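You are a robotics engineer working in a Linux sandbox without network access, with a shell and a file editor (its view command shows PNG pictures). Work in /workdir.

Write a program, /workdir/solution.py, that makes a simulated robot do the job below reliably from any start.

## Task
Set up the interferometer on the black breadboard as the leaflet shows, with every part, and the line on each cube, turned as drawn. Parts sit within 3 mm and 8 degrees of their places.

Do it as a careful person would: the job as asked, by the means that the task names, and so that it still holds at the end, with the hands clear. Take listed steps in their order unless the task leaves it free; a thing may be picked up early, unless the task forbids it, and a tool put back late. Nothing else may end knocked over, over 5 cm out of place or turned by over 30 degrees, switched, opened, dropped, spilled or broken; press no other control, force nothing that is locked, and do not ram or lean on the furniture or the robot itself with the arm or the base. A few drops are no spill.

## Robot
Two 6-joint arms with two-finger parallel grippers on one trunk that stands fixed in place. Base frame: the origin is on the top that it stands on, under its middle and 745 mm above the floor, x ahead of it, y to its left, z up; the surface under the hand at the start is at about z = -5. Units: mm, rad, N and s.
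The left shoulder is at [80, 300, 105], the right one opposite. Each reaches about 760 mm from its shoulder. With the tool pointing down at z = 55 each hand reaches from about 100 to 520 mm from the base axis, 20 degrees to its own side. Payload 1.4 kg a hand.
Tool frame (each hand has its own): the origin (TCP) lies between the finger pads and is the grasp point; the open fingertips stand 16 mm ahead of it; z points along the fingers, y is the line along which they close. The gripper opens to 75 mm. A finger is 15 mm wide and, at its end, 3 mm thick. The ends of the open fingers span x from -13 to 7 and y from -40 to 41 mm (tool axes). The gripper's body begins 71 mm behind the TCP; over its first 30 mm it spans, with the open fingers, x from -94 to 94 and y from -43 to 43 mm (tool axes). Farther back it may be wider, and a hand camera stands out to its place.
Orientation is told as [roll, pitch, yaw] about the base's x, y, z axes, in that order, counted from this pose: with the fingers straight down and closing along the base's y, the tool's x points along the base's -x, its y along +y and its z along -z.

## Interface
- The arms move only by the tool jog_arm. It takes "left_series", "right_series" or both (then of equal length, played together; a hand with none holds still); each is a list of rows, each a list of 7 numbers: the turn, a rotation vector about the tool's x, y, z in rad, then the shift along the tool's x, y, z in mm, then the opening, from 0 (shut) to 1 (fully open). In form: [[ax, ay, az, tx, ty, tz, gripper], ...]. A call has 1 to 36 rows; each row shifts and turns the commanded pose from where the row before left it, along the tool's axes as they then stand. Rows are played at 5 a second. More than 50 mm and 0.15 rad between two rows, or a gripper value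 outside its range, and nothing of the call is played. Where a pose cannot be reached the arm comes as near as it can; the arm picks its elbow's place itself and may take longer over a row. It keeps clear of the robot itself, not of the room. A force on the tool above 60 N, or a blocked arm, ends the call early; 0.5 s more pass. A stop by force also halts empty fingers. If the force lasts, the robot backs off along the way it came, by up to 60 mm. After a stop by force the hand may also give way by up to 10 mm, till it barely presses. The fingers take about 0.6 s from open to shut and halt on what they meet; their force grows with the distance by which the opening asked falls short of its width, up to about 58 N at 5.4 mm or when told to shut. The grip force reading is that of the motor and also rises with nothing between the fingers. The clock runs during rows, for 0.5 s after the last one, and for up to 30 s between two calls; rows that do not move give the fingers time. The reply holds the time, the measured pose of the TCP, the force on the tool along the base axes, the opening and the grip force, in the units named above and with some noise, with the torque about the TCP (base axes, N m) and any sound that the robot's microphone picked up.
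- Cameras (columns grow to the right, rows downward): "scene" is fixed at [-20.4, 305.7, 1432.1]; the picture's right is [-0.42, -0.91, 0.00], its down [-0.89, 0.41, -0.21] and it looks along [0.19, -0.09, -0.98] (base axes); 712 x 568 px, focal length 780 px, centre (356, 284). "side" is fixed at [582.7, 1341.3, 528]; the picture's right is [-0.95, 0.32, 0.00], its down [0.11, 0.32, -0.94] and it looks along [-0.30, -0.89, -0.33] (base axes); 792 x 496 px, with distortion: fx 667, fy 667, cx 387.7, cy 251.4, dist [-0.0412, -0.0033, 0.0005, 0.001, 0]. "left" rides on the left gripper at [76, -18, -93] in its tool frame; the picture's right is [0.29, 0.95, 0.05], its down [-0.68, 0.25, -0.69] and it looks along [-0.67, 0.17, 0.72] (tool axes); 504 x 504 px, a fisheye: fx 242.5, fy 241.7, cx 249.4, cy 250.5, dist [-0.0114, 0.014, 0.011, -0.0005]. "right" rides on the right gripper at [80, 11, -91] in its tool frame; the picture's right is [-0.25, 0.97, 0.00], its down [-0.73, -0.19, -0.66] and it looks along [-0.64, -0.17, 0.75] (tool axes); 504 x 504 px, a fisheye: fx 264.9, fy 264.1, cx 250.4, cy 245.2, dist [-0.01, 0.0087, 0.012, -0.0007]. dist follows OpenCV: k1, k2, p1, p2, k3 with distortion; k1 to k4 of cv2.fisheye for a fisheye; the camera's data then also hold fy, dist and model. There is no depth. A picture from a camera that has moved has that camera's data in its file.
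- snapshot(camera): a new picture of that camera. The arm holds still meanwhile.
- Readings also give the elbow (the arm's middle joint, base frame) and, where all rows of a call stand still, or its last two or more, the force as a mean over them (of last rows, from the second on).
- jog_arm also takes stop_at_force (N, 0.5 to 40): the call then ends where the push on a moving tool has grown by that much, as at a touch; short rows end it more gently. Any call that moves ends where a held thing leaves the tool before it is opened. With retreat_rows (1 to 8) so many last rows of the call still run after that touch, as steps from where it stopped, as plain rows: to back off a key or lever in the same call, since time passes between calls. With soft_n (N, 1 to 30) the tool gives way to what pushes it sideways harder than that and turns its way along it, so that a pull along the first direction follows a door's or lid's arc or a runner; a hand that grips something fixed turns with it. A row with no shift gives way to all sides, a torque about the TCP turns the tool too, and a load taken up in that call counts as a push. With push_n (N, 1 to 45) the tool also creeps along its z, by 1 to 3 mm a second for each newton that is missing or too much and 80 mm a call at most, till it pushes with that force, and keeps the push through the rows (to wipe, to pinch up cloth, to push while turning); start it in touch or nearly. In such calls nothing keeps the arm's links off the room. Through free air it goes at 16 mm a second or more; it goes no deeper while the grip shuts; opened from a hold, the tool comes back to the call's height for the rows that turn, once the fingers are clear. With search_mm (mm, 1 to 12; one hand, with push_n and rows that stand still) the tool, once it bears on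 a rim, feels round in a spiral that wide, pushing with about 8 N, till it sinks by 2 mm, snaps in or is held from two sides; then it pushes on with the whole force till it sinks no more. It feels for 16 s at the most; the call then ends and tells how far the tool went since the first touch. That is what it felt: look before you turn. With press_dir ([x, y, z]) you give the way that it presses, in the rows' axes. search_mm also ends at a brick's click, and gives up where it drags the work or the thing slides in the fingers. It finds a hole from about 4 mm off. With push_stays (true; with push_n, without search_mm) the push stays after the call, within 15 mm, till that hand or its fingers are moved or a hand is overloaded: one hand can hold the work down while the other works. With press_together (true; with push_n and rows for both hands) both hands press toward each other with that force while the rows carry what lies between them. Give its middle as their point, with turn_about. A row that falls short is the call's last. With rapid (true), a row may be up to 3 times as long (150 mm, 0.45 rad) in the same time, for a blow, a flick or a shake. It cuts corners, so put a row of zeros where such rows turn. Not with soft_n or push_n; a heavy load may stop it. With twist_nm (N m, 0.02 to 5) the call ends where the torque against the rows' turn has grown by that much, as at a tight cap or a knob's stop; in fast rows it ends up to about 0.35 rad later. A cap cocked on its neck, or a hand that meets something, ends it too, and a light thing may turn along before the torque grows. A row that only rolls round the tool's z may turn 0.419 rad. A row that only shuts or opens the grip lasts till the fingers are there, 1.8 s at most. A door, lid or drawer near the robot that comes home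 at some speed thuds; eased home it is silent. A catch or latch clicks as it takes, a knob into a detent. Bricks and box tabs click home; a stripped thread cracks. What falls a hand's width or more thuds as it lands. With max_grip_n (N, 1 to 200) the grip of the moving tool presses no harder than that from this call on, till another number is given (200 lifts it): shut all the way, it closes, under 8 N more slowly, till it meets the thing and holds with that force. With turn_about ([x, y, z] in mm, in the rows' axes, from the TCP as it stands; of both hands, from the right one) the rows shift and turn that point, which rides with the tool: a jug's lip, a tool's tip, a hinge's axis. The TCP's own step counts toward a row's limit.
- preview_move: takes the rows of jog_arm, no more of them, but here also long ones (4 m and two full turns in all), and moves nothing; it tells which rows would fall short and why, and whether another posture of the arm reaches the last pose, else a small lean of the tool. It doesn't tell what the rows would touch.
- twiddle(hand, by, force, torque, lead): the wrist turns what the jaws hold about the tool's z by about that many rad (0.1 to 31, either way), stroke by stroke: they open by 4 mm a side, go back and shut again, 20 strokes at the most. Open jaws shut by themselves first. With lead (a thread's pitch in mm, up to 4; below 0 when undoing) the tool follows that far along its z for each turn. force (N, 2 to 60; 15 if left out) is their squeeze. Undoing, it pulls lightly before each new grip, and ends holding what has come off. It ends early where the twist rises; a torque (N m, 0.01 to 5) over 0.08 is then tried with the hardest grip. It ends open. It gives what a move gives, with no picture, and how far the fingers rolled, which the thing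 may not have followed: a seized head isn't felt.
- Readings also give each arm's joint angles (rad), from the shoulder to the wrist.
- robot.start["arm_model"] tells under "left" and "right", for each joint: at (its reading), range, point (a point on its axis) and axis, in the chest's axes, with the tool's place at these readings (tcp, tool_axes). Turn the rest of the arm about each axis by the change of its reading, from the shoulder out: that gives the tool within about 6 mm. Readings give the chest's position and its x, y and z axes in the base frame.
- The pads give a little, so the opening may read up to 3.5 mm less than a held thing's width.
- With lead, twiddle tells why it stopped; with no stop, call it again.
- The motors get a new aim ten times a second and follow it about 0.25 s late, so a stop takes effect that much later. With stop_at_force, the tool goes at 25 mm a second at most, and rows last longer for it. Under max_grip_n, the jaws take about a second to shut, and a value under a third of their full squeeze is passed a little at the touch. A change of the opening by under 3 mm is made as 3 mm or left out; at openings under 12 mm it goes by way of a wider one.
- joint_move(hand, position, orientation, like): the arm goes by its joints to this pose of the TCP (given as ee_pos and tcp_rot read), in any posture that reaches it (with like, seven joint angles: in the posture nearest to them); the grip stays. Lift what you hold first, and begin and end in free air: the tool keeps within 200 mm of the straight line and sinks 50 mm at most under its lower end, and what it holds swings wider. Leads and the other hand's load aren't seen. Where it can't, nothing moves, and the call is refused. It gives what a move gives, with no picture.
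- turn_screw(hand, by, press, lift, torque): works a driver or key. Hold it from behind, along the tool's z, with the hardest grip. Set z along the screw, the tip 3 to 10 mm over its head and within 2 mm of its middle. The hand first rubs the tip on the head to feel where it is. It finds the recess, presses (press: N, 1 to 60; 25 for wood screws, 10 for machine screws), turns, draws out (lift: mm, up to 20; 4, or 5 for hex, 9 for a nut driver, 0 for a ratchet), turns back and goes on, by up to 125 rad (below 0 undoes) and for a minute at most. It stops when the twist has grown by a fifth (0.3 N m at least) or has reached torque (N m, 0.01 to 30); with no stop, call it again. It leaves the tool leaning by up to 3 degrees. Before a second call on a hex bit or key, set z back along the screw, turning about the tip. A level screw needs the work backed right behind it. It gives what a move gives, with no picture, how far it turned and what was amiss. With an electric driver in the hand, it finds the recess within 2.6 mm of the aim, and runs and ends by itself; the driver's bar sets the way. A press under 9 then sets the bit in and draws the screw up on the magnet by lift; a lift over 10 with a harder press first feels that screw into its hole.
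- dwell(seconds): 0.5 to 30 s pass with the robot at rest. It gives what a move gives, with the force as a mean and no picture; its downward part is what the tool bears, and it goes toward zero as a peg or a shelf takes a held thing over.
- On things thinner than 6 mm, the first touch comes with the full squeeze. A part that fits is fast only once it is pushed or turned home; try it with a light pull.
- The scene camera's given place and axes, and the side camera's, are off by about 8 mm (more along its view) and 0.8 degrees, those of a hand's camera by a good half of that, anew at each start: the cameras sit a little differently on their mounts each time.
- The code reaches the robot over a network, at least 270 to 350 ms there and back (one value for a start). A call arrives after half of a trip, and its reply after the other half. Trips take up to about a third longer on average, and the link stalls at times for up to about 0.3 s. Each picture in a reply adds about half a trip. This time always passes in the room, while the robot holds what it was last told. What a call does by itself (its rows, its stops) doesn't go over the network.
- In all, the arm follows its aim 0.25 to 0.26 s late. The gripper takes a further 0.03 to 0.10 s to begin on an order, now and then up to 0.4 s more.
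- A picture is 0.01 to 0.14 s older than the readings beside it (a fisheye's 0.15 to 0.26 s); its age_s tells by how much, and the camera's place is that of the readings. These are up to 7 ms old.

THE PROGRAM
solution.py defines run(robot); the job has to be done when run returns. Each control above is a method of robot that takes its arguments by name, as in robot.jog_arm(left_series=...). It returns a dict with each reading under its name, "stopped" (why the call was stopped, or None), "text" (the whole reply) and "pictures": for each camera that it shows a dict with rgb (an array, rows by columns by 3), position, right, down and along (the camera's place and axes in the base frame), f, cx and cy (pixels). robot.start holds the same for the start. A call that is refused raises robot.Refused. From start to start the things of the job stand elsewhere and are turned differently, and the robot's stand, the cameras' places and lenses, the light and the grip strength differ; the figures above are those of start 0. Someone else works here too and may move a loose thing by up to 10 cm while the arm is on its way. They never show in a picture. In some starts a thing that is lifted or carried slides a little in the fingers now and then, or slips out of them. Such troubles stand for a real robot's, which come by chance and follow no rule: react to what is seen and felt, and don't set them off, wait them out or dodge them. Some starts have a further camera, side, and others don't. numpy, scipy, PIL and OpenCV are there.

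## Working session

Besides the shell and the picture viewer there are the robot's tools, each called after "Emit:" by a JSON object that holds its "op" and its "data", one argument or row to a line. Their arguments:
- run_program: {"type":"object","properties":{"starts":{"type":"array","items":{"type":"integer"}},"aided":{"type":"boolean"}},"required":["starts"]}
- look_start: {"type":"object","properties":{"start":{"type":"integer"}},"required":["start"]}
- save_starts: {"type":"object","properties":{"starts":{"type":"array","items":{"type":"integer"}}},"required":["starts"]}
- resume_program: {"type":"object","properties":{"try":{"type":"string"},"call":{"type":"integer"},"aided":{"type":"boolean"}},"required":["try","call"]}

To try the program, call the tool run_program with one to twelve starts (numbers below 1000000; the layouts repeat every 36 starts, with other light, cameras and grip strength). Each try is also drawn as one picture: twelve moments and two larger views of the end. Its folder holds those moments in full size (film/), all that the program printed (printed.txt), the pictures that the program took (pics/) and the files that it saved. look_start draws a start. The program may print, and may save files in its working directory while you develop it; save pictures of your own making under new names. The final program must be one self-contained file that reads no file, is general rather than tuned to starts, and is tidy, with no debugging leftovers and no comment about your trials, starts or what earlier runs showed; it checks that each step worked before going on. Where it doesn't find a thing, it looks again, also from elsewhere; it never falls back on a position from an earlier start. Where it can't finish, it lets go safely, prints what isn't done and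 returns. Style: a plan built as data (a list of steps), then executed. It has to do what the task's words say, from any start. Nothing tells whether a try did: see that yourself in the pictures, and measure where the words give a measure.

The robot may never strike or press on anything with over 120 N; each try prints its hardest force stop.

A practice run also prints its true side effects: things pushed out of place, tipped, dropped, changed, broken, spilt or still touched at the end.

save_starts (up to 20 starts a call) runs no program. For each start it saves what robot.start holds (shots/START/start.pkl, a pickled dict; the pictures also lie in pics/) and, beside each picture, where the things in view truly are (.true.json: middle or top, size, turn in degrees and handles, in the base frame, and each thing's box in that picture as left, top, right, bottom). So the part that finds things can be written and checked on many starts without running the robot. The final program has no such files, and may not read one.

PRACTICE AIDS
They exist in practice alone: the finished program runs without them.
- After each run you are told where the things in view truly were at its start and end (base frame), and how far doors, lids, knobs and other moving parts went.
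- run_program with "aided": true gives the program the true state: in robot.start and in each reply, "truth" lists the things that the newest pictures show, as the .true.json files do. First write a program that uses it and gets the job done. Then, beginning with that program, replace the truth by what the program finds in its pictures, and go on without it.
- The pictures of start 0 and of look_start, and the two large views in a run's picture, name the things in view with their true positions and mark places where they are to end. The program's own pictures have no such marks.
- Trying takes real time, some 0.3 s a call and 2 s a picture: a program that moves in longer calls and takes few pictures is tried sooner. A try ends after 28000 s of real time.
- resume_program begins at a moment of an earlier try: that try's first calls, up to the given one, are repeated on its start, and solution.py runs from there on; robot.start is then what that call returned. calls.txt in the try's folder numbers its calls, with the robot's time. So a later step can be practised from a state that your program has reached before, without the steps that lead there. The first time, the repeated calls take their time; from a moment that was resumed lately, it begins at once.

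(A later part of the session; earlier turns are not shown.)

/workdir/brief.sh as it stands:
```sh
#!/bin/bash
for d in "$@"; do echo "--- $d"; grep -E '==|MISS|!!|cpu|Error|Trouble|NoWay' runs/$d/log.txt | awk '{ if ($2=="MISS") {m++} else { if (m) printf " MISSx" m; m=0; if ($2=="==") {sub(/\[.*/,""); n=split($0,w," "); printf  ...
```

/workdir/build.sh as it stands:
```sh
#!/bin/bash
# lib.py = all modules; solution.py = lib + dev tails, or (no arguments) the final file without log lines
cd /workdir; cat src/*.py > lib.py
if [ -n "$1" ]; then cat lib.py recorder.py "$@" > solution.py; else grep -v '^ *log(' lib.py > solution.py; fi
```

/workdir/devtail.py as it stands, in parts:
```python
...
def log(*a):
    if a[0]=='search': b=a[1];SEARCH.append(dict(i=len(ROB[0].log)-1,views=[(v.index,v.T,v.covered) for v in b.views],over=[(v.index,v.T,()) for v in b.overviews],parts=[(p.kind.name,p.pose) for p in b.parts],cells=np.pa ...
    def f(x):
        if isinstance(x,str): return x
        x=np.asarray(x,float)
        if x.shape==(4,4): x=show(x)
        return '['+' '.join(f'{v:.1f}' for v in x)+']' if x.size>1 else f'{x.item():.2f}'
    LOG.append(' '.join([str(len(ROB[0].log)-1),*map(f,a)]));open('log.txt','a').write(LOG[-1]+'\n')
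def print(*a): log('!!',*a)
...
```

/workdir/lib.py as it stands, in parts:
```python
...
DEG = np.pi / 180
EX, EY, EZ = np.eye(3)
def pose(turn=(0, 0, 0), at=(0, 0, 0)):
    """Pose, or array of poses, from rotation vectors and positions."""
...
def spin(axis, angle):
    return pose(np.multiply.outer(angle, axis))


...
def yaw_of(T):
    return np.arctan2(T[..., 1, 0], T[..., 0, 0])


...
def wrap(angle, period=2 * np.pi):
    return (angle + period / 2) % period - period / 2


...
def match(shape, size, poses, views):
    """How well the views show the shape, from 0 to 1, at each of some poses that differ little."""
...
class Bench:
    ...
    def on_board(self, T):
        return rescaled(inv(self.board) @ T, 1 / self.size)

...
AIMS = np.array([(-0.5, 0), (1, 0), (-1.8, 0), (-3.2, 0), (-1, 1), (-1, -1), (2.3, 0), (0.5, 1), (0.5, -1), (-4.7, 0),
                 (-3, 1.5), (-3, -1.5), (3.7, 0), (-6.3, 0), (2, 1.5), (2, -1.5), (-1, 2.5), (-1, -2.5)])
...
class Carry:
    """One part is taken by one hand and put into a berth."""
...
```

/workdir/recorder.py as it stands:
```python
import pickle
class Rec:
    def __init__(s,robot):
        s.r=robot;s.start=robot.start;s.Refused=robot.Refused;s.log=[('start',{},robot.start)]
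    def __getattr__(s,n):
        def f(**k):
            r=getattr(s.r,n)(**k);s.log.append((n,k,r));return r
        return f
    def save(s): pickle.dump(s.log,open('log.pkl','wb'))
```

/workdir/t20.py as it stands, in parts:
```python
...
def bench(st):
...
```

```bash
cd /workdir && cat > t82.py <<'E'
import glob,re,collections
rows=[]
for f in sorted(glob.glob('runs/0[23]*/log.txt')):
    cur=None
    for l in open(f):
        m=re.match(r'(\d+) == (.+?) (left|right) ([\d.]+) ([\d.]+) (-?[\d.]+)',l)
        if m: cur=dict(run=f.split('/')[1],i=m[1],name=m[2],w=float(m[5]),lean=float(m[6]),miss=0,seat=False);rows.append(cur)
        elif cur and ' MISS' in l: cur['miss']+=1
        elif cur and ' berth 0.00' in l: cur['seat']=True
for name in ('plate','cube'):
    print(name,[(r['run'][1:3]+'/'+r['run'][9:],int(r['w']),int(r['lean']),r['miss']) for r in rows if r['name']==name and r['seat'] and (name=='plate' or r['miss']>2)])
print(collections.Counter(r['miss'] for r in rows if r['seat']))
E
python3 t82.py
```

```text
plate [('20/22', 5, -36, 0), ('20/30', 5, -24, 0), ('20/35', 6, -12, 0), ('20/7', 5, -30, 0), ('21/12', 6, -12, 0), ('21/22', 5, -36, 0), ('21/30', 5, -24, 1), ('21/8', 5, -18, 1), ('22/47', 5, -30, 0), ('22/50', 6, -12, 0), ('22/51', 5, -24, 0), ('22/63', 5, -18, 0), ('23/36', 5, -24, 0), ('23/38', 5, -24, 0), ('23/39', 6, 0, 0), ('23/68', 5, -54, 0), ('24/40', 6, -30, 0), ('24/41', 5, -30, 0), ('24/42', 5, -30, 0), ('24/45', 5, -24, 0), ('25/46', 6, -24, 0), ('25/49', 5, -54, 16), ('25/49', 5, -30, 0), ('25/52', 5, -24, 1), ('25/53', 5, -30, 0), ('26/49', 5, -12, 0), ('26/52', 5, -18, 0), ('26/54', 6, -12, 0), ('26/55', 5, -24, 0), ('29/56', 5, -24, 0), ('29/57', 5, -24, 0), ('29/59', 6, -36, 0), ('29/88', 5, -18, 0), ('32/16', 5, -24, 6), ('32/60',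 6, -6, 1), ('32/61', 6, -24, 0), ('32/62', 6, -30, 1), ('33/64', 6, -12, 0), ('33/65', 5, -24, 0), ('33/67', 5, -30, 18), ('33/67', 5, -24, 0), ('33/69', 6, -12, 0), ('34/102', 5, -24, 0), ('34/124', 5, -30, 0), ('34/70', 6, -36, 0), ('34/80', 5, -24, 0)]
cube [('20/30', 23, -42, 7), ('23/68', 23, -24, 14)]
Counter({0: 394, 1: 64, 2: 37, 3: 16, 7: 4, 4: 4, 5: 3, 6: 2, 16: 2, 9: 2, 15: 1, 14: 1, 36: 1, 12: 1, 10: 1, 21: 1, 18: 1, 13: 1})
```

Emit:
{"op": "run_program", "data": {
  "starts": [572]
}}

```text
start 572: the program ran to its end; ended at 1811 s after 919 calls; force stops 0; side effects: none; picture: runs/039_start572/film.png
truly, at the start (base frame, mm): diode laser middle [474.0, 201.0, 32.0], turned -33.0 degrees; expander lens middle [131.0, 384.0, 34.0], turned 81.0 degrees; cube platform middle [399.0, -201.0, 22.0], turned 129.0 degrees; cube platform middle [335.0, -40.0, 22.0], turned 37.0 degrees; steering mirror middle [281.0, -158.0, 34.0], turned -159.0 degrees; steering mirror middle [134.0, -24.0, 34.0], turned -169.0 degrees; phase plate holder middle [528.0, 298.0, 21.0], turned -113.0 degrees; fringe screen middle [406.0, 389.0, 41.0], turned 81.0 degrees; beam trap middle [475.0, 255.0, 32.0], turned -83.0 degrees; beam splitter cube middle [474.0, -148.0, 4.0], turned 103.0 degrees; beam splitter cube middle [482.0, 42.0, 4.0], turned 9.0 degrees; phase plate middle [666.0, 460.0, 19.0], turned -12.0 degrees; objective cell middle [418.0, -307.0, 1.0], turned -146.0 degrees; target cell middle [329.0, -296.0, 1.0], turned -117.0 degrees; cage rod middle [367.0, -415.0, 65.0], turned -93.0 degrees; cage rod middle [415.0, -418.0, 65.0], turned -93.0 degrees
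truly, at the end (base frame, mm): diode laser middle [290.0, 305.0, 48.0], turned -96.0 degrees; expander lens middle [284.0, 247.0, 50.0], turned -6.0 degrees; cube platform middle [349.0, 60.0, 38.0], turned -95.0 degrees; cube platform middle [278.0, 187.0, 38.0], turned 173.0 degrees; steering mirror middle [363.0, 180.0, 50.0], turned -52.0 degrees; steering mirror middle [264.0, 66.0, 50.0], turned 129.0 degrees; phase plate holder middle [355.0, 119.0, 37.0], turned 172.0 degrees; fringe screen middle [343.0, 0.0, 53.0], turned -6.0 degrees; beam trap middle [408.0, 54.0, 48.0], turned -96.0 degrees; beam splitter cube middle [277.0, 188.0, 75.0], turned 83.0 degrees; beam splitter cube middle [349.0, 59.0, 75.0], turned -95.0 degrees; phase plate middle [355.0, 119.0, 78.0], turned -7.0 degrees; cage plate middle [187.0, -722.0, -2.0], turned -92.0 degrees; cage rod middle [270.0, -409.0, 65.0], turned -93.0 degrees; cage base middle [290.0, -581.0, 5.0], turned -75.0 degrees; cage rod middle [318.0, -412.0, 65.0], turned -93.0 degrees
919 !! All parts are seated as drawn. 919 cpu 162.41 MB 741.14
```

```bash
cd /workdir && ./brief.sh 039_start572; awk '/== plate (left|right)/{p=1} p' runs/039_start572/log.txt | cut -c1-140 | head -130
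```

```text
--- 039_start572
 | 165 platform l 5.93/-18 MISSx4 | 218 platform r 2.06/-30 | 240 plate-h l 4.63/-24 | 263 screen l 1.60/-30 | 289 lens l 1.73/0 MISSx30 | 578 lens l 0.71/-18 MISSx3 | 620 laser l 3.87/-6 | 641 mirror r 0.42/-24 MISSx1 | 671 mirror l 1.39/-24 | 697 trap l 4.23/-24 | 721 cube r 13.19/-36 | 744 plate l 5.16/-48 MISSx9 | 843 cube r 12.96/-42 | 862 cube l 5.65/0
919 !! All parts are seated as drawn.
919 cpu 162.41 MB 741.14
744 == plate left 5.16 5.74 -48.00 36.75 [674.8 454.2 0.0]
749 look 1.83 [0.0 0.0 -1.3 3.0 4.5 -0.3]
750 down [0.0 -0.2 0.3 -1.2 -0.6 0.4]
753 closed -0.84 [-0.0 -0.2 0.1 -2.2 0.3 -1.5]
755 held [2.1 4.8] [-0.3 -0.0 -0.6 -0.2 -0.4 0.8] [0.7 -0.7 -0.4]
755 berth 0.00 10.43
758 held [3.5 4.0] [0.2 -0.0 0.1 -0.9 -0.2 -0.8] [-0.0 -0.2 1.2]
764 over [0.3 0.3 3.3] [-0.2 0.2 0.2]
765 lower 3.43 [6.8 -3.1 12.8]
765 MISS
768 held [3.9 4.2] [-0.2 -0.0 0.2 1.0 -0.2 0.8] [0.0 0.0 -1.3]
774 over [0.4 -0.5 1.8] [0.6 0.6 -0.2]
775 lower 3.43 [5.5 -2.8 11.7]
775 MISS
778 held [4.0 4.0] [0.0 0.0 0.3 0.1 -0.0 0.0] [0.0 0.1 -0.1]
784 over [0.3 -0.4 3.3] [0.3 0.1 -0.1]
785 lower 3.43 [5.5 -3.1 11.6]
785 MISS
788 held [4.2 4.4] [0.1 0.0 0.1 -0.2 -0.1 -0.2] [-0.0 -0.1 0.2]
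791 over [0.3 -0.4 2.6] [-0.2 -0.2 0.0]
792 lower 3.43 [6.2 -3.4 12.2]
792 MISS
795 held [4.4 4.4] [-0.0 0.0 0.1 -0.0 -0.0 -0.0] [-0.0 0.0 0.0]
799 over [-0.3 -0.3 2.1] [-0.4 -0.5 -0.1]
800 lower 3.43 [6.0 -1.3 11.7]
800 MISS
803 held [4.4 4.4] [-0.1 0.0 0.0 -0.1 -0.1 -0.1] [-0.0 -0.0 0.1]
805 over [0.0 0.3 3.1] [-0.4 -0.4 -0.0]
806 lower 3.43 [4.0 -2.4 11.6]
806 MISS
809 held [4.3 4.3] [-0.0 -0.0 0.2 1.2 0.1 1.0] [0.0 0.2 -1.6]
814 over [0.0 -0.6 2.7] [-0.8 -0.4 0.0]
815 lower 3.43 [5.3 -2.0 10.6]
815 MISS
818 held [4.1 4.6] [0.2 -0.0 -0.1 -1.2 -0.0 -1.0] [-0.0 -0.1 1.5]
823 over [-0.3 0.4 2.3] [-0.3 -0.1 -0.2]
824 lower 3.43 [4.8 -3.7 11.6]
824 MISS
827 held [4.5 4.5] [0.0 0.0 0.0 -0.1 0.0 -0.1] [-0.0 0.0 0.1]
829 over [-0.4 -0.2 4.3] [-0.3 -0.5 0.0]
830 lower 3.43 [6.7 -2.2 11.9]
830 MISS
833 held [4.1 4.6] [-0.2 -0.0 0.1 0.3 -0.0 0.2] [0.0 0.1 -0.4]
837 over [-0.1 -0.2 2.3] [-0.3 -0.5 -0.0]
838 lower 3.43 [0.0 -0.2 4.5]
839 lower -3.00 [1.2 -0.8 2.0]
843 look 1.52 [0.0 0.0 0.5 -0.4 0.3 -0.1]
843 == cube right 12.96 23.93 -42.00 23.17 [477.5 -151.7 -4.8]
848 look 2.72 [0.0 0.0 0.2 0.1 0.1 -0.1]
849 down [-0.3 0.1 0.4 0.8 0.1 0.7]
850 closed -0.43 [-0.4 0.1 0.5 1.4 1.0 1.6]
852 held [4.4 5.4] [0.2 -0.0 -0.3 -0.2 -0.0 -0.3] [0.1 -0.1 0.3]
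852 berth 2.00 0.00
855 held [4.0 4.3] [0.2 0.0 -0.1 0.2 0.2 0.2] [-0.1 0.0 -0.2]
857 over [-0.1 -0.6 0.8] [-0.8 0.1 -0.0]
858 lower -3.00 [0.3 1.2 -0.4]
862 look 2.47 [0.0 0.0 -0.1 0.5 -0.1 -0.6]
862 == cube left 5.65 23.93 -0.00 25.23 [185.3 182.9 -5.4]
867 look 2.76 [0.0 0.0 0.3 1.0 -0.6 -0.1]
868 down [-0.3 0.5 0.3 0.6 0.5 -0.7]
869 closed -0.43 [-0.2 0.6 0.2 0.9 0.6 0.1]
871 held [2.2 6.0] [-2.2 0.0 -0.2 -1.5 -0.2 -0.5] [-0.1 -1.7 0.5]
871 berth 0.00 5.46
874 held [6.2 6.3] [-1.6 0.0 -0.4 -0.0 0.0 -0.1] [0.7 -0.1 0.1]
876 over [0.0 0.4 2.8] [0.2 -0.3 -0.4]
877 lower -1.54 [1.2 -0.2 0.9]
878 lower -3.00 [1.2 -0.5 0.7]
882 look 2.32 [0.0 0.0 -0.1 0.5 0.3 0.1]
917 confirm cube [7.2 2.4 4.0] [0.0 0.0 0.9 100.2 12.5 61.5]
917 confirm cube [7.1 2.6 4.0] [0.0 0.0 178.3 -25.9 -75.4 61.5]
917 confirm trap [5.2 2.1 4.0] [-0.0 -0.0 -90.3 99.7 74.9 4.1]
917 confirm mirror [4.9 1.5 4.0] [0.0 0.0 134.5 100.1 -75.3 3.9]
917 confirm mirror [2.9 1.2 4.0] [0.0 0.0 -44.4 -24.7 12.4 3.8]
917 confirm lens [4.9 1.8 4.0] [0.0 0.0 -1.1 -87.6 -75.0 4.1]
917 confirm laser [4.1 1.6 4.0] [0.0 0.0 0.1 -150.2 -74.6 3.7]
917 confirm plate [4.4 1.9 4.0] [0.0 0.0 178.2 38.0 12.7 54.1]
919 !! All parts are seated as drawn.
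919 cpu 162.41 MB 741.14
```

```bash
cd /workdir && awk '/^289 == lens/{p=1} /^620 ==/{p=0} p' runs/039_start572/log.txt | grep -v MISS | cut -c1-120 | awk 'NR<60 || NR>95'; cat droptail.py | head -30
```

```text
289 == lens left 1.73 9.57 -0.00 74.74 [139.9 382.7 -4.8]
292 look 1.86 [0.0 0.0 -1.3 1.1 0.0 -0.0]
293 down [-0.1 0.5 -0.3 0.0 0.6 1.4]
295 closed -0.57 [-0.2 0.7 -0.3 0.2 0.7 -0.4]
297 held [3.3 3.7] [-0.3 0.0 -0.2 -0.5 -0.1 0.2] [-0.2 0.5 -0.2]
297 berth 0.00 32.54
300 held [2.5 4.0] [0.8 -0.0 0.0 -0.1 0.4 7.3] [-0.1 -0.6 -7.3]
305 over [-0.6 0.4 1.7] [0.8 -0.2 -0.1]
306 lower 25.54 [0.5 -0.3 30.6]
309 held [3.1 3.2] [-0.3 0.0 -0.2 -0.0 0.0 0.2] [0.1 0.5 -0.1]
312 over [-0.2 0.4 2.7] [0.4 -1.0 -0.2]
313 lower 25.54 [-0.0 -0.2 30.3]
316 held [3.2 3.4] [0.4 0.0 -0.1 0.0 0.1 -0.1] [-0.1 -0.4 0.1]
318 over [0.1 -0.3 3.5] [0.1 -0.7 -0.3]
319 lower 25.54 [0.2 0.4 30.7]
322 held [3.5 3.7] [0.1 0.0 -0.2 0.0 0.0 0.5] [-0.0 -0.1 -0.5]
324 over [0.0 -0.2 3.6] [0.1 -0.6 -0.2]
325 lower 25.54 [0.9 -0.2 30.3]
328 held [3.7 3.7] [-0.0 -0.0 -0.2 0.0 0.0 -0.3] [0.0 0.1 0.3]
330 over [-0.2 -0.1 1.6] [0.5 0.3 -0.5]
331 lower 25.54 [-0.1 0.3 30.0]
332 lower 17.54 [-0.1 0.0 29.8]
335 held [2.8 2.8] [0.1 -0.0 -0.2 0.0 0.1 -0.1] [-0.0 -0.1 0.1]
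341 over [0.1 0.2 1.7] [0.4 0.3 -0.4]
342 lower 25.54 [1.2 -0.0 30.3]
345 held [3.6 3.7] [-0.0 -0.0 -0.1 -0.0 0.0 0.5] [0.0 0.1 -0.5]
347 over [-0.5 0.2 2.4] [0.3 -0.1 -0.5]
348 lower 25.54 [0.7 0.3 29.7]
349 lower 17.54 [0.0 -0.0 29.4]
352 held [3.1 3.2] [0.1 -0.0 -0.1 -0.0 0.0 -0.3] [-0.0 -0.1 0.3]
354 over [-0.1 0.5 3.6] [0.1 -0.5 -0.2]
355 lower 25.54 [0.4 -0.2 29.9]
356 lower 17.54 [0.2 -0.1 29.9]
359 held [3.3 3.4] [-0.2 -0.0 -0.1 -0.0 -0.0 -0.2] [0.0 0.2 0.2]
362 over [-0.4 0.4 2.3] [0.4 -0.5 -0.4]
363 lower 25.54 [0.5 0.1 30.5]
366 held [3.5 3.6] [0.2 0.0 0.0 0.0 0.0 0.4] [-0.0 -0.2 -0.4]
369 over [0.2 -0.1 2.3] [0.4 0.1 -0.6]
370 lower 25.54 [0.2 -0.1 29.8]
371 lower 17.54 [0.1 0.1 29.5]
374 held [3.8 3.9] [-0.3 -0.0 -0.1 0.0 -0.0 -0.2] [0.0 0.4 0.2]
377 over [0.3 0.1 1.5] [0.3 -0.2 -0.4]
378 lower 25.54 [0.4 0.1 30.2]
381 held [3.4 3.5] [0.2 -0.0 -0.0 0.0 0.0 -0.1] [-0.0 -0.2 0.1]
384 over [-0.4 -0.4 1.6] [0.2 0.1 -0.6]
385 lower 25.54 [1.0 0.2 30.3]
388 held [3.8 3.8] [0.2 -0.0 -0.0 0.0 0.0 -0.1] [-0.0 -0.2 0.0]
392 over [-0.4 0.3 2.0] [-0.1 -0.7 -0.4]
393 lower 25.54 [-1.3 0.3 30.0]
394 lower 17.54 [0.0 0.0 29.8]
397 held [3.0 3.1] [0.2 0.0 -0.1 -0.0 0.0 -0.0] [-0.0 -0.2 0.0]
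399 over [-0.1 0.1 2.8] [-0.0 0.3 0.2]
400 lower 25.54 [0.8 -0.1 30.3]
403 held [3.7 4.0] [-0.3 0.0 -0.1 0.0 0.0 0.1] [0.1 0.5 -0.1]
406 over [0.2 -0.1 2.6] [0.5 0.6 -0.5]
407 lower 25.54 [0.7 -0.2 30.3]
410 held [3.2 3.3] [0.3 -0.0 0.0 0.0 0.0 0.0] [-0.1 -0.4 -0.0]
412 over [0.1 -0.2 1.1] [0.1 0.1 -0.4]
413 lower 25.54 [0.5 -0.3 30.1]
508 held [3.5 3.6] [0.2 0.0 0.0 0.0 0.0 0.1] [-0.1 -0.3 -0.1]
515 over [-0.0 0.7 1.1] [-0.0 0.8 0.6]
516 lower 25.54 [0.5 -0.6 30.3]
519 held [3.3 4.0] [-0.7 0.0 -0.2 0.0 -0.0 -0.3] [0.1 1.0 0.3]
522 over [-0.4 0.2 0.8] [0.4 -0.7 -0.0]
523 lower 25.54 [0.0 0.3 30.7]
526 held [3.8 4.0] [0.1 0.0 -0.1 0.0 0.1 2.2] [-0.0 0.0 -2.2]
531 over [-0.5 -0.1 3.5] [0.1 -0.2 0.4]
532 lower 25.54 [0.1 0.8 28.1]
533 lower 17.54 [0.1 -0.0 28.0]
536 held [3.7 3.9] [-0.1 -0.0 -0.1 0.0 0.1 1.1] [0.0 0.2 -1.1]
539 over [-0.2 0.1 3.0] [-0.0 -0.0 0.1]
540 lower 25.54 [0.5 0.0 23.6]
541 lower 17.54 [-0.3 0.0 16.5]
542 lower -3.00 [0.2 -0.0 -2.2]
546 look 1.51 [0.0 0.0 -3.3 0.1 0.7 0.0]
578 confirm plate holder [5.1 1.7 3.0] [0.0 0.0 178.3 37.4 12.0 3.7]
578 confirm trap [6.8 2.6 2.0] [0.0 0.0 -77.4 -116.8 122.9 -12.6]
578 confirm screen [5.1 1.8 4.0] [0.0 0.0 179.4 162.2 12.3 4.1]
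578 confirm platform [4.9 1.6 4.0] [0.0 0.0 -89.6 100.4 12.4 4.0]
578 confirm lens [5.0 1.9 4.0] [0.0 0.0 -2.9 -149.9 -75.1 4.0]
578 confirm platform [6.5 2.0 4.0] [-0.0 -0.0 -90.2 -25.4 -75.4 3.9]
578 == lens left 0.71 9.57 -18.00 74.65 [298.1 304.2 10.5]
581 look 1.59 [0.0 0.0 0.5 -0.2 0.7 0.0]
582 down [0.1 0.4 0.0 1.0 -0.0 0.5]
583 closed -0.57 [0.1 0.7 0.0 2.4 -0.1 2.3]
585 held [2.6 3.2] [0.4 0.0 -0.3 0.6 0.0 0.5] [-0.4 -0.5 -0.7]
585 berth 0.00 32.54
588 held [3.2 3.8] [1.1 -0.0 -0.5 1.1 0.1 3.6] [-0.1 -1.3 -3.8]
591 over [-0.4 -0.1 2.1] [0.2 1.6 0.0]
592 lower 25.54 [3.2 -0.4 31.9]
595 held [3.1 3.1] [0.2 -0.0 -0.1 -0.0 0.0 -0.0] [-0.0 -0.3 0.0]
599 over [0.3 -0.1 2.1] [-0.3 -1.2 -0.2]
600 lower 25.54 [0.8 -0.2 31.9]
603 held [3.2 3.3] [-0.2 0.0 0.1 -0.2 -0.1 -0.7] [0.0 0.2 0.7]
606 over [-0.1 0.1 2.6] [-0.2 -0.3 -0.0]
607 lower 25.54 [8.1 -2.1 32.9]
610 held [3.1 3.5] [-1.5 0.0 0.4 0.0 -0.1 0.1] [0.2 2.0 -0.0]
613 over [0.0 0.3 1.2] [-0.1 0.6 -0.3]
614 lower 25.54 [0.8 0.4 26.3]
615 lower 17.54 [0.0 0.1 18.7]
616 lower -3.00 [0.9 0.1 0.6]
620 look 1.37 [0.0 0.0 -0.9 -0.1 -0.6 0.0]

_deliver=Carry.deliver;DROPS=[None]
def deliver(s):
    if DROPS[0] is None:
        rng=np.random.default_rng(int(1e4*s.size)+SALT);DROPS[0]=list(rng.choice(list(KINDS),NDROP,replace=False)) if not FIXED else list(FIXED)
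        log('!! drops',*DROPS[0])
    if s.name in DROPS[0]:
        DROPS[0].remove(s.name);a=s.arm;a.rise(30);a.asked_opening=s.grip.opening
        a.follow(eased(np.array([a.angles,a.raised(a.angles,60)]),.3));log('!! DROPPED',s.name)
        raise Lost('dropped for a test')
    _deliver(s)
Carry.deliver=deliver
SALT,NDROP,FIXED=0,3,None
```

```bash
cd /workdir && cat > turntail.py <<'E'

# test: the plate holder and the first platform are truly seated turned, but believed straight
_put=Carry.put;_complete=Carry.complete;TURN={'plate holder':-13,'platform':17};SHORT={'plate','cube'}
def put(s,berth):
    global AIMS
    if s.name in TURN and berth.price==0:
        s.cheat=TURN.pop(s.name)*DEG;log('!! TURNED',s.name)
        return _put(s,berth._replace(pose=berth.pose@spin(EZ,s.cheat)))
    return _put(s,berth)
def complete(s):
    try: _complete(s)
    finally:
        if hasattr(s,'cheat'):
            T=s.part.pose;s.part.pose=T@spin(EZ,-wrap(yaw_of(s.bench.on_board(T)),np.pi/2))
Carry.put=put;Carry.complete=complete
E
./build.sh devtail.py turntail.py
```

```text
(no output)
```

Emit:
{"op": "run_program", "data": {
  "starts": [144,344],
  "aided": true
}}

```text
start 144: the program ran to its end; ended at 1784 s after 910 calls; force stops 0; side effects: none; picture: runs/040_start144/film.png
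truly, at the start (base frame, mm): diode laser middle [268.0, 536.0, 36.0], turned 94.0 degrees; expander lens middle [470.0, 130.0, 37.0], turned -161.0 degrees; cube platform middle [497.0, -151.0, 26.0], turned 132.0 degrees; cube platform middle [284.0, -136.0, 26.0], turned -161.0 degrees; steering mirror middle [167.0, 180.0, 37.0], turned 60.0 degrees; steering mirror middle [306.0, -189.0, 37.0], turned -80.0 degrees; phase plate holder middle [492.0, 46.0, 25.0], turned -45.0 degrees; fringe screen middle [388.0, 422.0, 44.0], turned 23.0 degrees; beam trap middle [453.0, 194.0, 36.0], turned 28.0 degrees; beam splitter cube middle [487.0, -21.0, 7.0], turned 43.0 degrees; beam splitter cube middle [78.0, -156.0, 7.0], turned -151.0 degrees; phase plate middle [474.0, 304.0, 22.0], turned -128.0 degrees; objective cell middle [400.0, -350.0, 4.0], turned -133.0 degrees; phase plate stand middle [474.0, 304.0, 3.0], turned 52.0 degrees; target cell middle [313.0, -263.0, 4.0], turned -77.0 degrees; post stand middle [388.0, 422.0, 9.0], turned -83.0 degrees
truly, at the end (base frame, mm): diode laser middle [262.0, 322.0, 52.0], turned -93.0 degrees; expander lens middle [257.0, 263.0, 53.0], turned 175.0 degrees; cube platform middle [253.0, 203.0, 42.0], turned -94.0 degrees; cube platform middle [327.0, 77.0, 42.0], turned -95.0 degrees; steering mirror middle [241.0, 82.0, 53.0], turned 130.0 degrees; steering mirror middle [338.0, 198.0, 53.0], turned -48.0 degrees; phase plate holder middle [332.0, 137.0, 41.0], turned -7.0 degrees; fringe screen middle [322.0, 17.0, 56.0], turned -4.0 degrees; beam trap middle [385.0, 73.0, 52.0], turned -95.0 degrees; beam splitter cube middle [327.0, 77.0, 78.0], turned 85.0 degrees; beam splitter cube middle [253.0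, 204.0, 78.0], turned -94.0 degrees; phase plate middle [331.0, 137.0, 81.0], turned 173.0 degrees; cage rod middle [197.0, -411.0, 61.0], turned -113.0 degrees; cage rod middle [236.0, -428.0, 61.0], turned -113.0 degrees; cage plate middle [182.0, -708.0, 1.0], turned -91.0 degrees; cage base middle [245.0, -594.0, 7.0], turned -84.0 degrees
910 !! All parts are seated as drawn. 910 cpu 165.97 MB 757.13

start 344: the program ran to its end; ended at 1622 s after 821 calls; force stops 0; side effects: none; picture: runs/040_start344/film.png
truly, at the start (base frame, mm): diode laser middle [434.0, 137.0, 41.0], turned -119.0 degrees; expander lens middle [219.0, 366.0, 43.0], turned -158.0 degrees; cube platform middle [216.0, -165.0, 31.0], turned 41.0 degrees; cube platform middle [451.0, -18.0, 31.0], turned 179.0 degrees; steering mirror middle [357.0, -459.0, 43.0], turned 63.0 degrees; steering mirror middle [342.0, -195.0, 43.0], turned -18.0 degrees; phase plate holder middle [204.0, 119.0, 29.0], turned 19.0 degrees; fringe screen middle [330.0, 270.0, 50.0], turned -24.0 degrees; beam trap middle [166.0, -37.0, 41.0], turned 34.0 degrees; beam splitter cube middle [157.0, -164.0, 12.0], turned -3.0 degrees; beam splitter cube middle [346.0, -314.0, 12.0], turned -155.0 degrees; phase plate middle [425.0, -366.0, 27.0], turned 76.0 degrees; post stand middle [330.0, 270.0, 13.0], turned -77.0 degrees; post stand middle [341.0, -256.0, 13.0], turned -89.0 degrees; phase plate stand middle [425.0, -366.0, 7.0], turned -104.0 degrees; objective cell middle [476.0, -469.0, 8.0], turned -114.0 degrees
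truly, at the end (base frame, mm): diode laser middle [246.0, 139.0, 58.0], turned -89.0 degrees; expander lens middle [248.0, 79.0, 59.0], turned -179.0 degrees; cube platform middle [338.0, -104.0, 47.0], turned 2.0 degrees; cube platform middle [249.0, 17.0, 47.0], turned -178.0 degrees; steering mirror middle [249.0, -108.0, 59.0], turned 138.0 degrees; steering mirror middle [337.0, 21.0, 59.0], turned -43.0 degrees; phase plate holder middle [337.0, -43.0, 46.0], turned 1.0 degrees; fringe screen middle [339.0, -166.0, 62.0], turned 2.0 degrees; beam trap middle [398.0, -103.0, 57.0], turned -89.0 degrees; beam splitter cube middle [338.0, -104.0, 85.0], turned -88.0 degrees; beam splitter cube middle [248.0, 17.0, 85.0], turned 92.0 degrees; phase plate middle [337.0, -43.0, 88.0], turned 1.0 degrees; cage rod middle [259.0, -614.0, 70.0], turned -106.0 degrees; cage rod middle [304.0, -627.0, 70.0], turned -106.0 degrees; lamp puck middle [250.0, -525.0, 15.0], turned -121.0 degrees; cage rod middle [349.0, -640.0, 70.0], turned -106.0 degrees
821 !! All parts are seated as drawn. 821 cpu 165.01 MB 699.22
```

```bash
cd /workdir && ./brief.sh $(cd runs; ls -d 040_*); grep -h "confirm pla" runs/040_*/log.txt
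```

```text
--- 040_start144
 | 154 platform r 4.02/-36
168 !! TURNED platform
 | 181 platform l 4.83/-24 MISSx2 | 215 plate-h l 3.13/-30
225 !! TURNED plate holder
 | 242 trap l 4.61/-24 | 266 screen l 1.45/-24 | 289 lens l 1.61/-12 MISSx5 | 353 laser l 3.17/-12 MISSx7 | 424 mirror l 1.31/0 MISSx2 | 457 mirror r 4.83/-42 MISSx2 | 500 plate l 5.77/-24 MISSx18 | 694 plate-h l 3.26/-30 MISSx2 | 728 platform l 2.76/-12 MISSx5 | 782 plate l 0.71/-24 MISSx3 | 821 cube r 15.52/-18 | 844 cube r 20.86/18 | 861 cube l 11.31/-12
910 !! All parts are seated as drawn.
910 cpu 165.97 MB 757.13
--- 040_start344
 | 148 mirror r 1.02/-18 | 170 plate-h r 2.91/-30
179 !! TURNED plate holder
 MISSx1 | 201 platform r 1.78/-12
209 !! Setback: the fingers didn't close on the platform.
 | 251 plate-h r 2.88/-24 | 276 platform r 4.57/-36
283 !! TURNED platform
 MISSx1 | 306 platform l 12.52/-66 MISSx4 | 372 platform r 1.80/-36 | 396 trap r 3.86/0 MISSx2 | 431 screen l 4.68/-54 MISSx2 | 472 lens l 1.55/-6 | 495 laser l 1.80/-12 MISSx1 | 525 mirror r 1.28/-30 | 550 plate r 2.77/-30 | 570 cube r 9.02/0 | 589 cube r 14.99/-6 MISSx18 | 767 platform l 2.00/-18 | 787 cube r 5.44/-12
821 !! All parts are seated as drawn.
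821 cpu 165.01 MB 699.22
694 confirm platform [4.7 1.6 4.0] [0.0 0.0 180.0 100.0 12.7 3.7]
694 confirm plate [7.7 2.9 3.0] [0.0 0.0 91.8 267.3 -195.2 -11.6]
694 confirm platform [6.1 2.0 4.0] [0.0 0.0 -72.4 -25.4 -74.7 3.8]
694 confirm plate holder [5.5 1.8 4.0] [0.0 0.0 168.2 37.3 12.8 3.5]
908 confirm plate [6.0 2.3 3.0] [0.0 0.0 177.1 37.6 12.1 53.8]
241 confirm plate holder [4.6 1.6 4.0] [0.0 0.0 167.6 37.4 12.5 3.8]
241 confirm platform [1.0 0.2 4.0] [0.0 0.0 120.7 154.8 -113.4 -11.8]
767 confirm platform [5.4 1.8 4.0] [0.0 0.0 107.6 -25.3 -75.2 4.0]
767 confirm plate [5.5 2.0 3.0] [0.0 0.0 179.5 37.9 13.1 53.8]
```

```bash
cd /workdir && ./build.sh && cp solution.py final_041.py && cp -r src src_041 && grep -c "log(" solution.py; grep -nE "open\(|pickle|truth|start [0-9]" solution.py; awk 'length>120' solution.py | wc -l
```

```text
3
0
```

Emit:
{"op": "run_program", "data": {
  "starts": [722,760,798,835]
}}

```text
start 722: the program ran to its end; ended at 1075 s after 524 calls; force stops 0; side effects: none; picture: runs/041_start722/film.png
truly, at the start (base frame, mm): diode laser middle [303.0, 365.0, 30.0], turned -5.0 degrees; expander lens middle [134.0, -418.0, 32.0], turned -156.0 degrees; cube platform middle [466.0, -313.0, 20.0], turned 110.0 degrees; cube platform middle [495.0, -399.0, 20.0], turned 84.0 degrees; steering mirror middle [441.0, 30.0, 32.0], turned -106.0 degrees; steering mirror middle [177.0, -175.0, 32.0], turned -96.0 degrees; phase plate holder middle [102.0, 157.0, 19.0], turned 174.0 degrees; fringe screen middle [361.0, 176.0, 38.0], turned -133.0 degrees; beam trap middle [187.0, -5.0, 30.0], turned -164.0 degrees; beam splitter cube middle [369.0, -342.0, 3.0], turned -134.0 degrees; beam splitter cube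 middle [131.0, -97.0, 3.0], turned 56.0 degrees; phase plate middle [373.0, -233.0, 17.0], turned 88.0 degrees; phase plate stand middle [373.0, -233.0, -2.0], turned -94.0 degrees; post stand middle [361.0, 176.0, 4.0], turned -95.0 degrees; post stand middle [230.0, -255.0, 4.0], turned -115.0 degrees; objective cell middle [424.0, -472.0, 0.0], turned -137.0 degrees
truly, at the end (base frame, mm): diode laser middle [228.0, 107.0, 46.0], turned -90.0 degrees; expander lens middle [229.0, 49.0, 48.0], turned -179.0 degrees; cube platform middle [229.0, -9.0, 36.0], turned 2.0 degrees; cube platform middle [313.0, -125.0, 36.0], turned 2.0 degrees; steering mirror middle [229.0, -128.0, 48.0], turned 136.0 degrees; steering mirror middle [313.0, -6.0, 48.0], turned -44.0 degrees; phase plate holder middle [313.0, -66.0, 35.0], turned 0.0 degrees; fringe screen middle [315.0, -184.0, 50.0], turned -179.0 degrees; beam trap middle [371.0, -124.0, 46.0], turned -89.0 degrees; beam splitter cube middle [230.0, -9.0, 72.0], turned -88.0 degrees; beam splitter cube middle [313.0, -125.0, 72.0], turned 92.0 degrees; phase plate middle [313.0, -67.0, 75.0], turned 0.0 degrees; cage rod middle [276.0, -616.0, 57.0], turned -92.0 degrees; lamp puck middle [214.0, -572.0, 6.0], turned -112.0 degrees; cage rod middle [320.0, -618.0, 57.0], turned -92.0 degrees; cage rod middle [364.0, -620.0, 57.0], turned -92.0 degrees
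All parts are seated as drawn.

start 760: the program ran to its end; ended at 1068 s after 530 calls; force stops 0; side effects: none; picture: runs/041_start760/film.png
truly, at the start (base frame, mm): diode laser middle [455.0, -151.0, 35.0], turned 58.0 degrees; expander lens middle [363.0, -264.0, 37.0], turned 62.0 degrees; cube platform middle [500.0, 348.0, 24.0], turned 125.0 degrees; cube platform middle [450.0, 247.0, 24.0], turned 53.0 degrees; steering mirror middle [216.0, 47.0, 37.0], turned -119.0 degrees; steering mirror middle [493.0, 463.0, 37.0], turned -100.0 degrees; phase plate holder middle [437.0, 59.0, 23.0], turned 145.0 degrees; fringe screen middle [275.0, 416.0, 44.0], turned -135.0 degrees; beam trap middle [572.0, -243.0, 35.0], turned -150.0 degrees; beam splitter cube middle [366.0, -163.0, 5.0], turned 158.0 degrees; beam splitter cube middle [162.0, -150.0, 5.0], turned -83.0 degrees; phase plate middle [514.0, 190.0, 21.0], turned -55.0 degrees; objective cell middle [426.0, -267.0, 2.0], turned -132.0 degrees; cage rod middle [400.0, -409.0, 55.0], turned -100.0 degrees; cage rod middle [359.0, -402.0, 55.0], turned -100.0 degrees; cage rod middle [441.0, -416.0, 55.0], turned -100.0 degrees
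truly, at the end (base frame, mm): diode laser middle [261.0, 326.0, 52.0], turned -92.0 degrees; expander lens middle [258.0, 263.0, 54.0], turned 177.0 degrees; cube platform middle [256.0, 201.0, 41.0], turned 88.0 degrees; cube platform middle [339.0, 72.0, 41.0], turned -92.0 degrees; steering mirror middle [249.0, 72.0, 54.0], turned 132.0 degrees; steering mirror middle [346.0, 199.0, 54.0], turned -47.0 degrees; phase plate holder middle [342.0, 134.0, 40.0], turned 178.0 degrees; fringe screen middle [337.0, 8.0, 57.0], turned 178.0 degrees; beam trap middle [402.0, 69.0, 52.0], turned -93.0 degrees; beam splitter cube middle [256.0, 200.0, 80.0], turned -92.0 degrees; beam splitter cube middle [339.0, 72.0, 80.0], turned -92.0 degrees; phase plate middle [343.0, 134.0, 83.0], turned -2.0 degrees; cage base middle [239.0, -555.0, 4.0], turned -99.0 degrees; cage plate middle [180.0, -686.0, -2.0], turned -133.0 degrees; cage rod middle [317.0, -393.0, 55.0], turned -100.0 degrees; post stand middle [275.0, 416.0, 7.0], turned -94.0 degrees
All parts are seated as drawn.

start 798: the program ran to its end; ended at 1261 s after 642 calls; force stops 0; side effects: none; picture: runs/041_start798/film.png
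truly, at the start (base frame, mm): diode laser middle [207.0, 20.0, 35.0], turned 30.0 degrees; expander lens middle [169.0, 347.0, 36.0], turned 43.0 degrees; cube platform middle [477.0, 114.0, 24.0], turned 167.0 degrees; cube platform middle [474.0, -17.0, 24.0], turned 24.0 degrees; steering mirror middle [584.0, 410.0, 36.0], turned 78.0 degrees; steering mirror middle [150.0, 116.0, 36.0], turned -104.0 degrees; phase plate holder middle [355.0, 567.0, 23.0], turned -55.0 degrees; fringe screen middle [403.0, 447.0, 43.0], turned 153.0 degrees; beam trap middle [421.0, 383.0, 34.0], turned 100.0 degrees; beam splitter cube middle [522.0, -116.0, 6.0], turned -11.0 degrees; beam splitter cube middle [140.0, -116.0, 6.0], turned 44.0 degrees; phase plate middle [291.0, -174.0, 21.0], turned 69.0 degrees; objective cell middle [415.0, -303.0, 3.0], turned -40.0 degrees; target cell middle [312.0, -332.0, 3.0], turned -85.0 degrees; cage rod middle [331.0, -428.0, 60.0], turned -103.0 degrees; cage rod middle [288.0, -417.0, 60.0], turned -103.0 degrees
truly, at the end (base frame, mm): diode laser middle [266.0, 346.0, 51.0], turned -95.0 degrees; expander lens middle [261.0, 288.0, 52.0], turned -6.0 degrees; cube platform middle [255.0, 229.0, 40.0], turned 175.0 degrees; cube platform middle [326.0, 103.0, 40.0], turned 85.0 degrees; steering mirror middle [340.0, 223.0, 52.0], turned -50.0 degrees; steering mirror middle [242.0, 109.0, 52.0], turned 131.0 degrees; phase plate holder middle [332.0, 162.0, 39.0], turned -7.0 degrees; fringe screen middle [321.0, 44.0, 55.0], turned 175.0 degrees; beam trap middle [385.0, 97.0, 50.0], turned -96.0 degrees; beam splitter cube middle [326.0, 102.0, 77.0], turned -95.0 degrees; beam splitter cube middle [255.0, 230.0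, 77.0], turned 85.0 degrees; phase plate middle [333.0, 161.0, 80.0], turned 173.0 degrees; cage plate middle [171.0, -681.0, 0.0], turned -91.0 degrees; cage rod middle [204.0, -397.0, 60.0], turned -103.0 degrees; cage rod middle [246.0, -407.0, 60.0], turned -103.0 degrees; cage base middle [287.0, -562.0, 6.0], turned -148.0 degrees
All parts are seated as drawn.

start 835: the program ran to its end; ended at 995 s after 493 calls; force stops 0; side effects: none; picture: runs/041_start835/film.png
truly, at the start (base frame, mm): diode laser middle [105.0, 60.0, 38.0], turned -110.0 degrees; expander lens middle [377.0, 42.0, 39.0], turned -158.0 degrees; cube platform middle [559.0, 419.0, 27.0], turned 102.0 degrees; cube platform middle [286.0, -121.0, 27.0], turned 159.0 degrees; steering mirror middle [428.0, 441.0, 39.0], turned -23.0 degrees; steering mirror middle [32.0, 442.0, 39.0], turned -28.0 degrees; phase plate holder middle [147.0, -139.0, 26.0], turned -11.0 degrees; fringe screen middle [325.0, 508.0, 46.0], turned -68.0 degrees; beam trap middle [523.0, 503.0, 38.0], turned 0.0 degrees; beam splitter cube middle [142.0, 21.0, 9.0], turned -136.0 degrees; beam splitter cube middle [136.0, 119.0, 9.0], turned 147.0 degrees; phase plate middle [386.0, -103.0, 24.0], turned 79.0 degrees; cage rod middle [268.0, -332.0, 62.0], turned -127.0 degrees; cage rod middle [303.0, -358.0, 62.0], turned -127.0 degrees; cage rod middle [338.0, -384.0, 62.0], turned -127.0 degrees; target cell middle [332.0, -259.0, 6.0], turned -111.0 degrees
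truly, at the end (base frame, mm): diode laser middle [224.0, 385.0, 54.0], turned -91.0 degrees; expander lens middle [223.0, 325.0, 56.0], turned 179.0 degrees; cube platform middle [304.0, 142.0, 44.0], turned 88.0 degrees; cube platform middle [221.0, 264.0, 44.0], turned 87.0 degrees; steering mirror middle [218.0, 141.0, 56.0], turned 134.0 degrees; steering mirror middle [308.0, 265.0, 56.0], turned -47.0 degrees; phase plate holder middle [305.0, 202.0, 42.0], turned 0.0 degrees; fringe screen middle [303.0, 82.0, 58.0], turned 178.0 degrees; beam trap middle [364.0, 141.0, 54.0], turned -91.0 degrees; beam splitter cube middle [304.0, 143.0, 81.0], turned -92.0 degrees; beam splitter cube middle [221.0, 264.0, 81.0], turned -93.0 degrees; phase plate middle [306.0, 202.0, 84.0], turned 180.0 degrees; cage plate middle [174.0, -640.0, 3.0], turned -85.0 degrees; cage plate middle [277.0, -646.0, 3.0], turned -95.0 degrees; cage base middle [290.0, -494.0, 8.0], turned -40.0 degrees; cage rod middle [268.0, -332.0, 62.0], turned -127.0 degrees
All parts are seated as drawn.
```

```bash
cd /workdir && grep -n "log(" solution.py | cut -c1-90; mv ends.txt ends_035.txt; cat > ends.txt <<'E'
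722 228 107 46 -90 229 49 48 -179 229 -9 36 2 313 -125 36 2 229 -128 48 136 313 -6 48 -44 313 -66 35 0 315 -184 50 -179 371 -124 46 -89 230 -9 72 -88 313 -125 72 92 313 -67 75 0
760 261 326 52 -92 258 263 54 177 256 201 41 88 339 72 41 -92 249 72 54 132 346 199 54 -47 342 134 40 178 337 8 57 178 402 69 52 -93 256 200 80 -92 339 72 80 -92 343 134 83 -2
798 266 346 51 -95 261 288 52 -6 255 229 40 175 326 103 40 85 340 223 52 -50 242 109 52 131 332 162 39 -7 321 44 55 175 385 97 50 -96 326 102 77 -95 255 230 77 85 333 161 80 173
835 224 385 54 -91 223 325 56 179 304 142 44 88 221 264 44 87 218 141 56 134 308 265 56 -47 305 202 42 0 303 82 58 178 364 141 54 -91 304 143 81 -92 221 264 81 -93 306 202 84 180
E
python3 judge.py
```

```text
544:        plain = np.uint8((np.abs(np.log(light + 1e-3)) < 0.5) & (np.ptp(colour, axis=2
565:        cyan = np.log(cv2.GaussianBlur(self.balanced, (0, 0), 1.5) + 0.05) @ np.float3
772:    mesh = coarseness * 1.5 ** np.round(np.log(norm(eye)) / np.log(1.5))
722 scale 0.938 max xy 0.8 mm max z 0.5 mm max turn 1.1 deg [-1  0  1  1  0  0 -1  0  0  1  1 -1]
760 scale 1.009 max xy 1.1 mm max z 0.4 mm max turn 0.9 deg [ 0 -1  0  0 -1  0  0  0 -1  0  0  0]
798 scale 0.951 max xy 1.2 mm max z 0.5 mm max turn 1.5 deg [ 0 -1  0  0  0  1 -2  0 -1  0  0 -2]
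835 scale 0.968 max xy 1.0 mm max z 0.8 mm max turn 2.0 deg [ 0  0 -1 -2  0 -1  1 -1  0 -1 -2  1]
```

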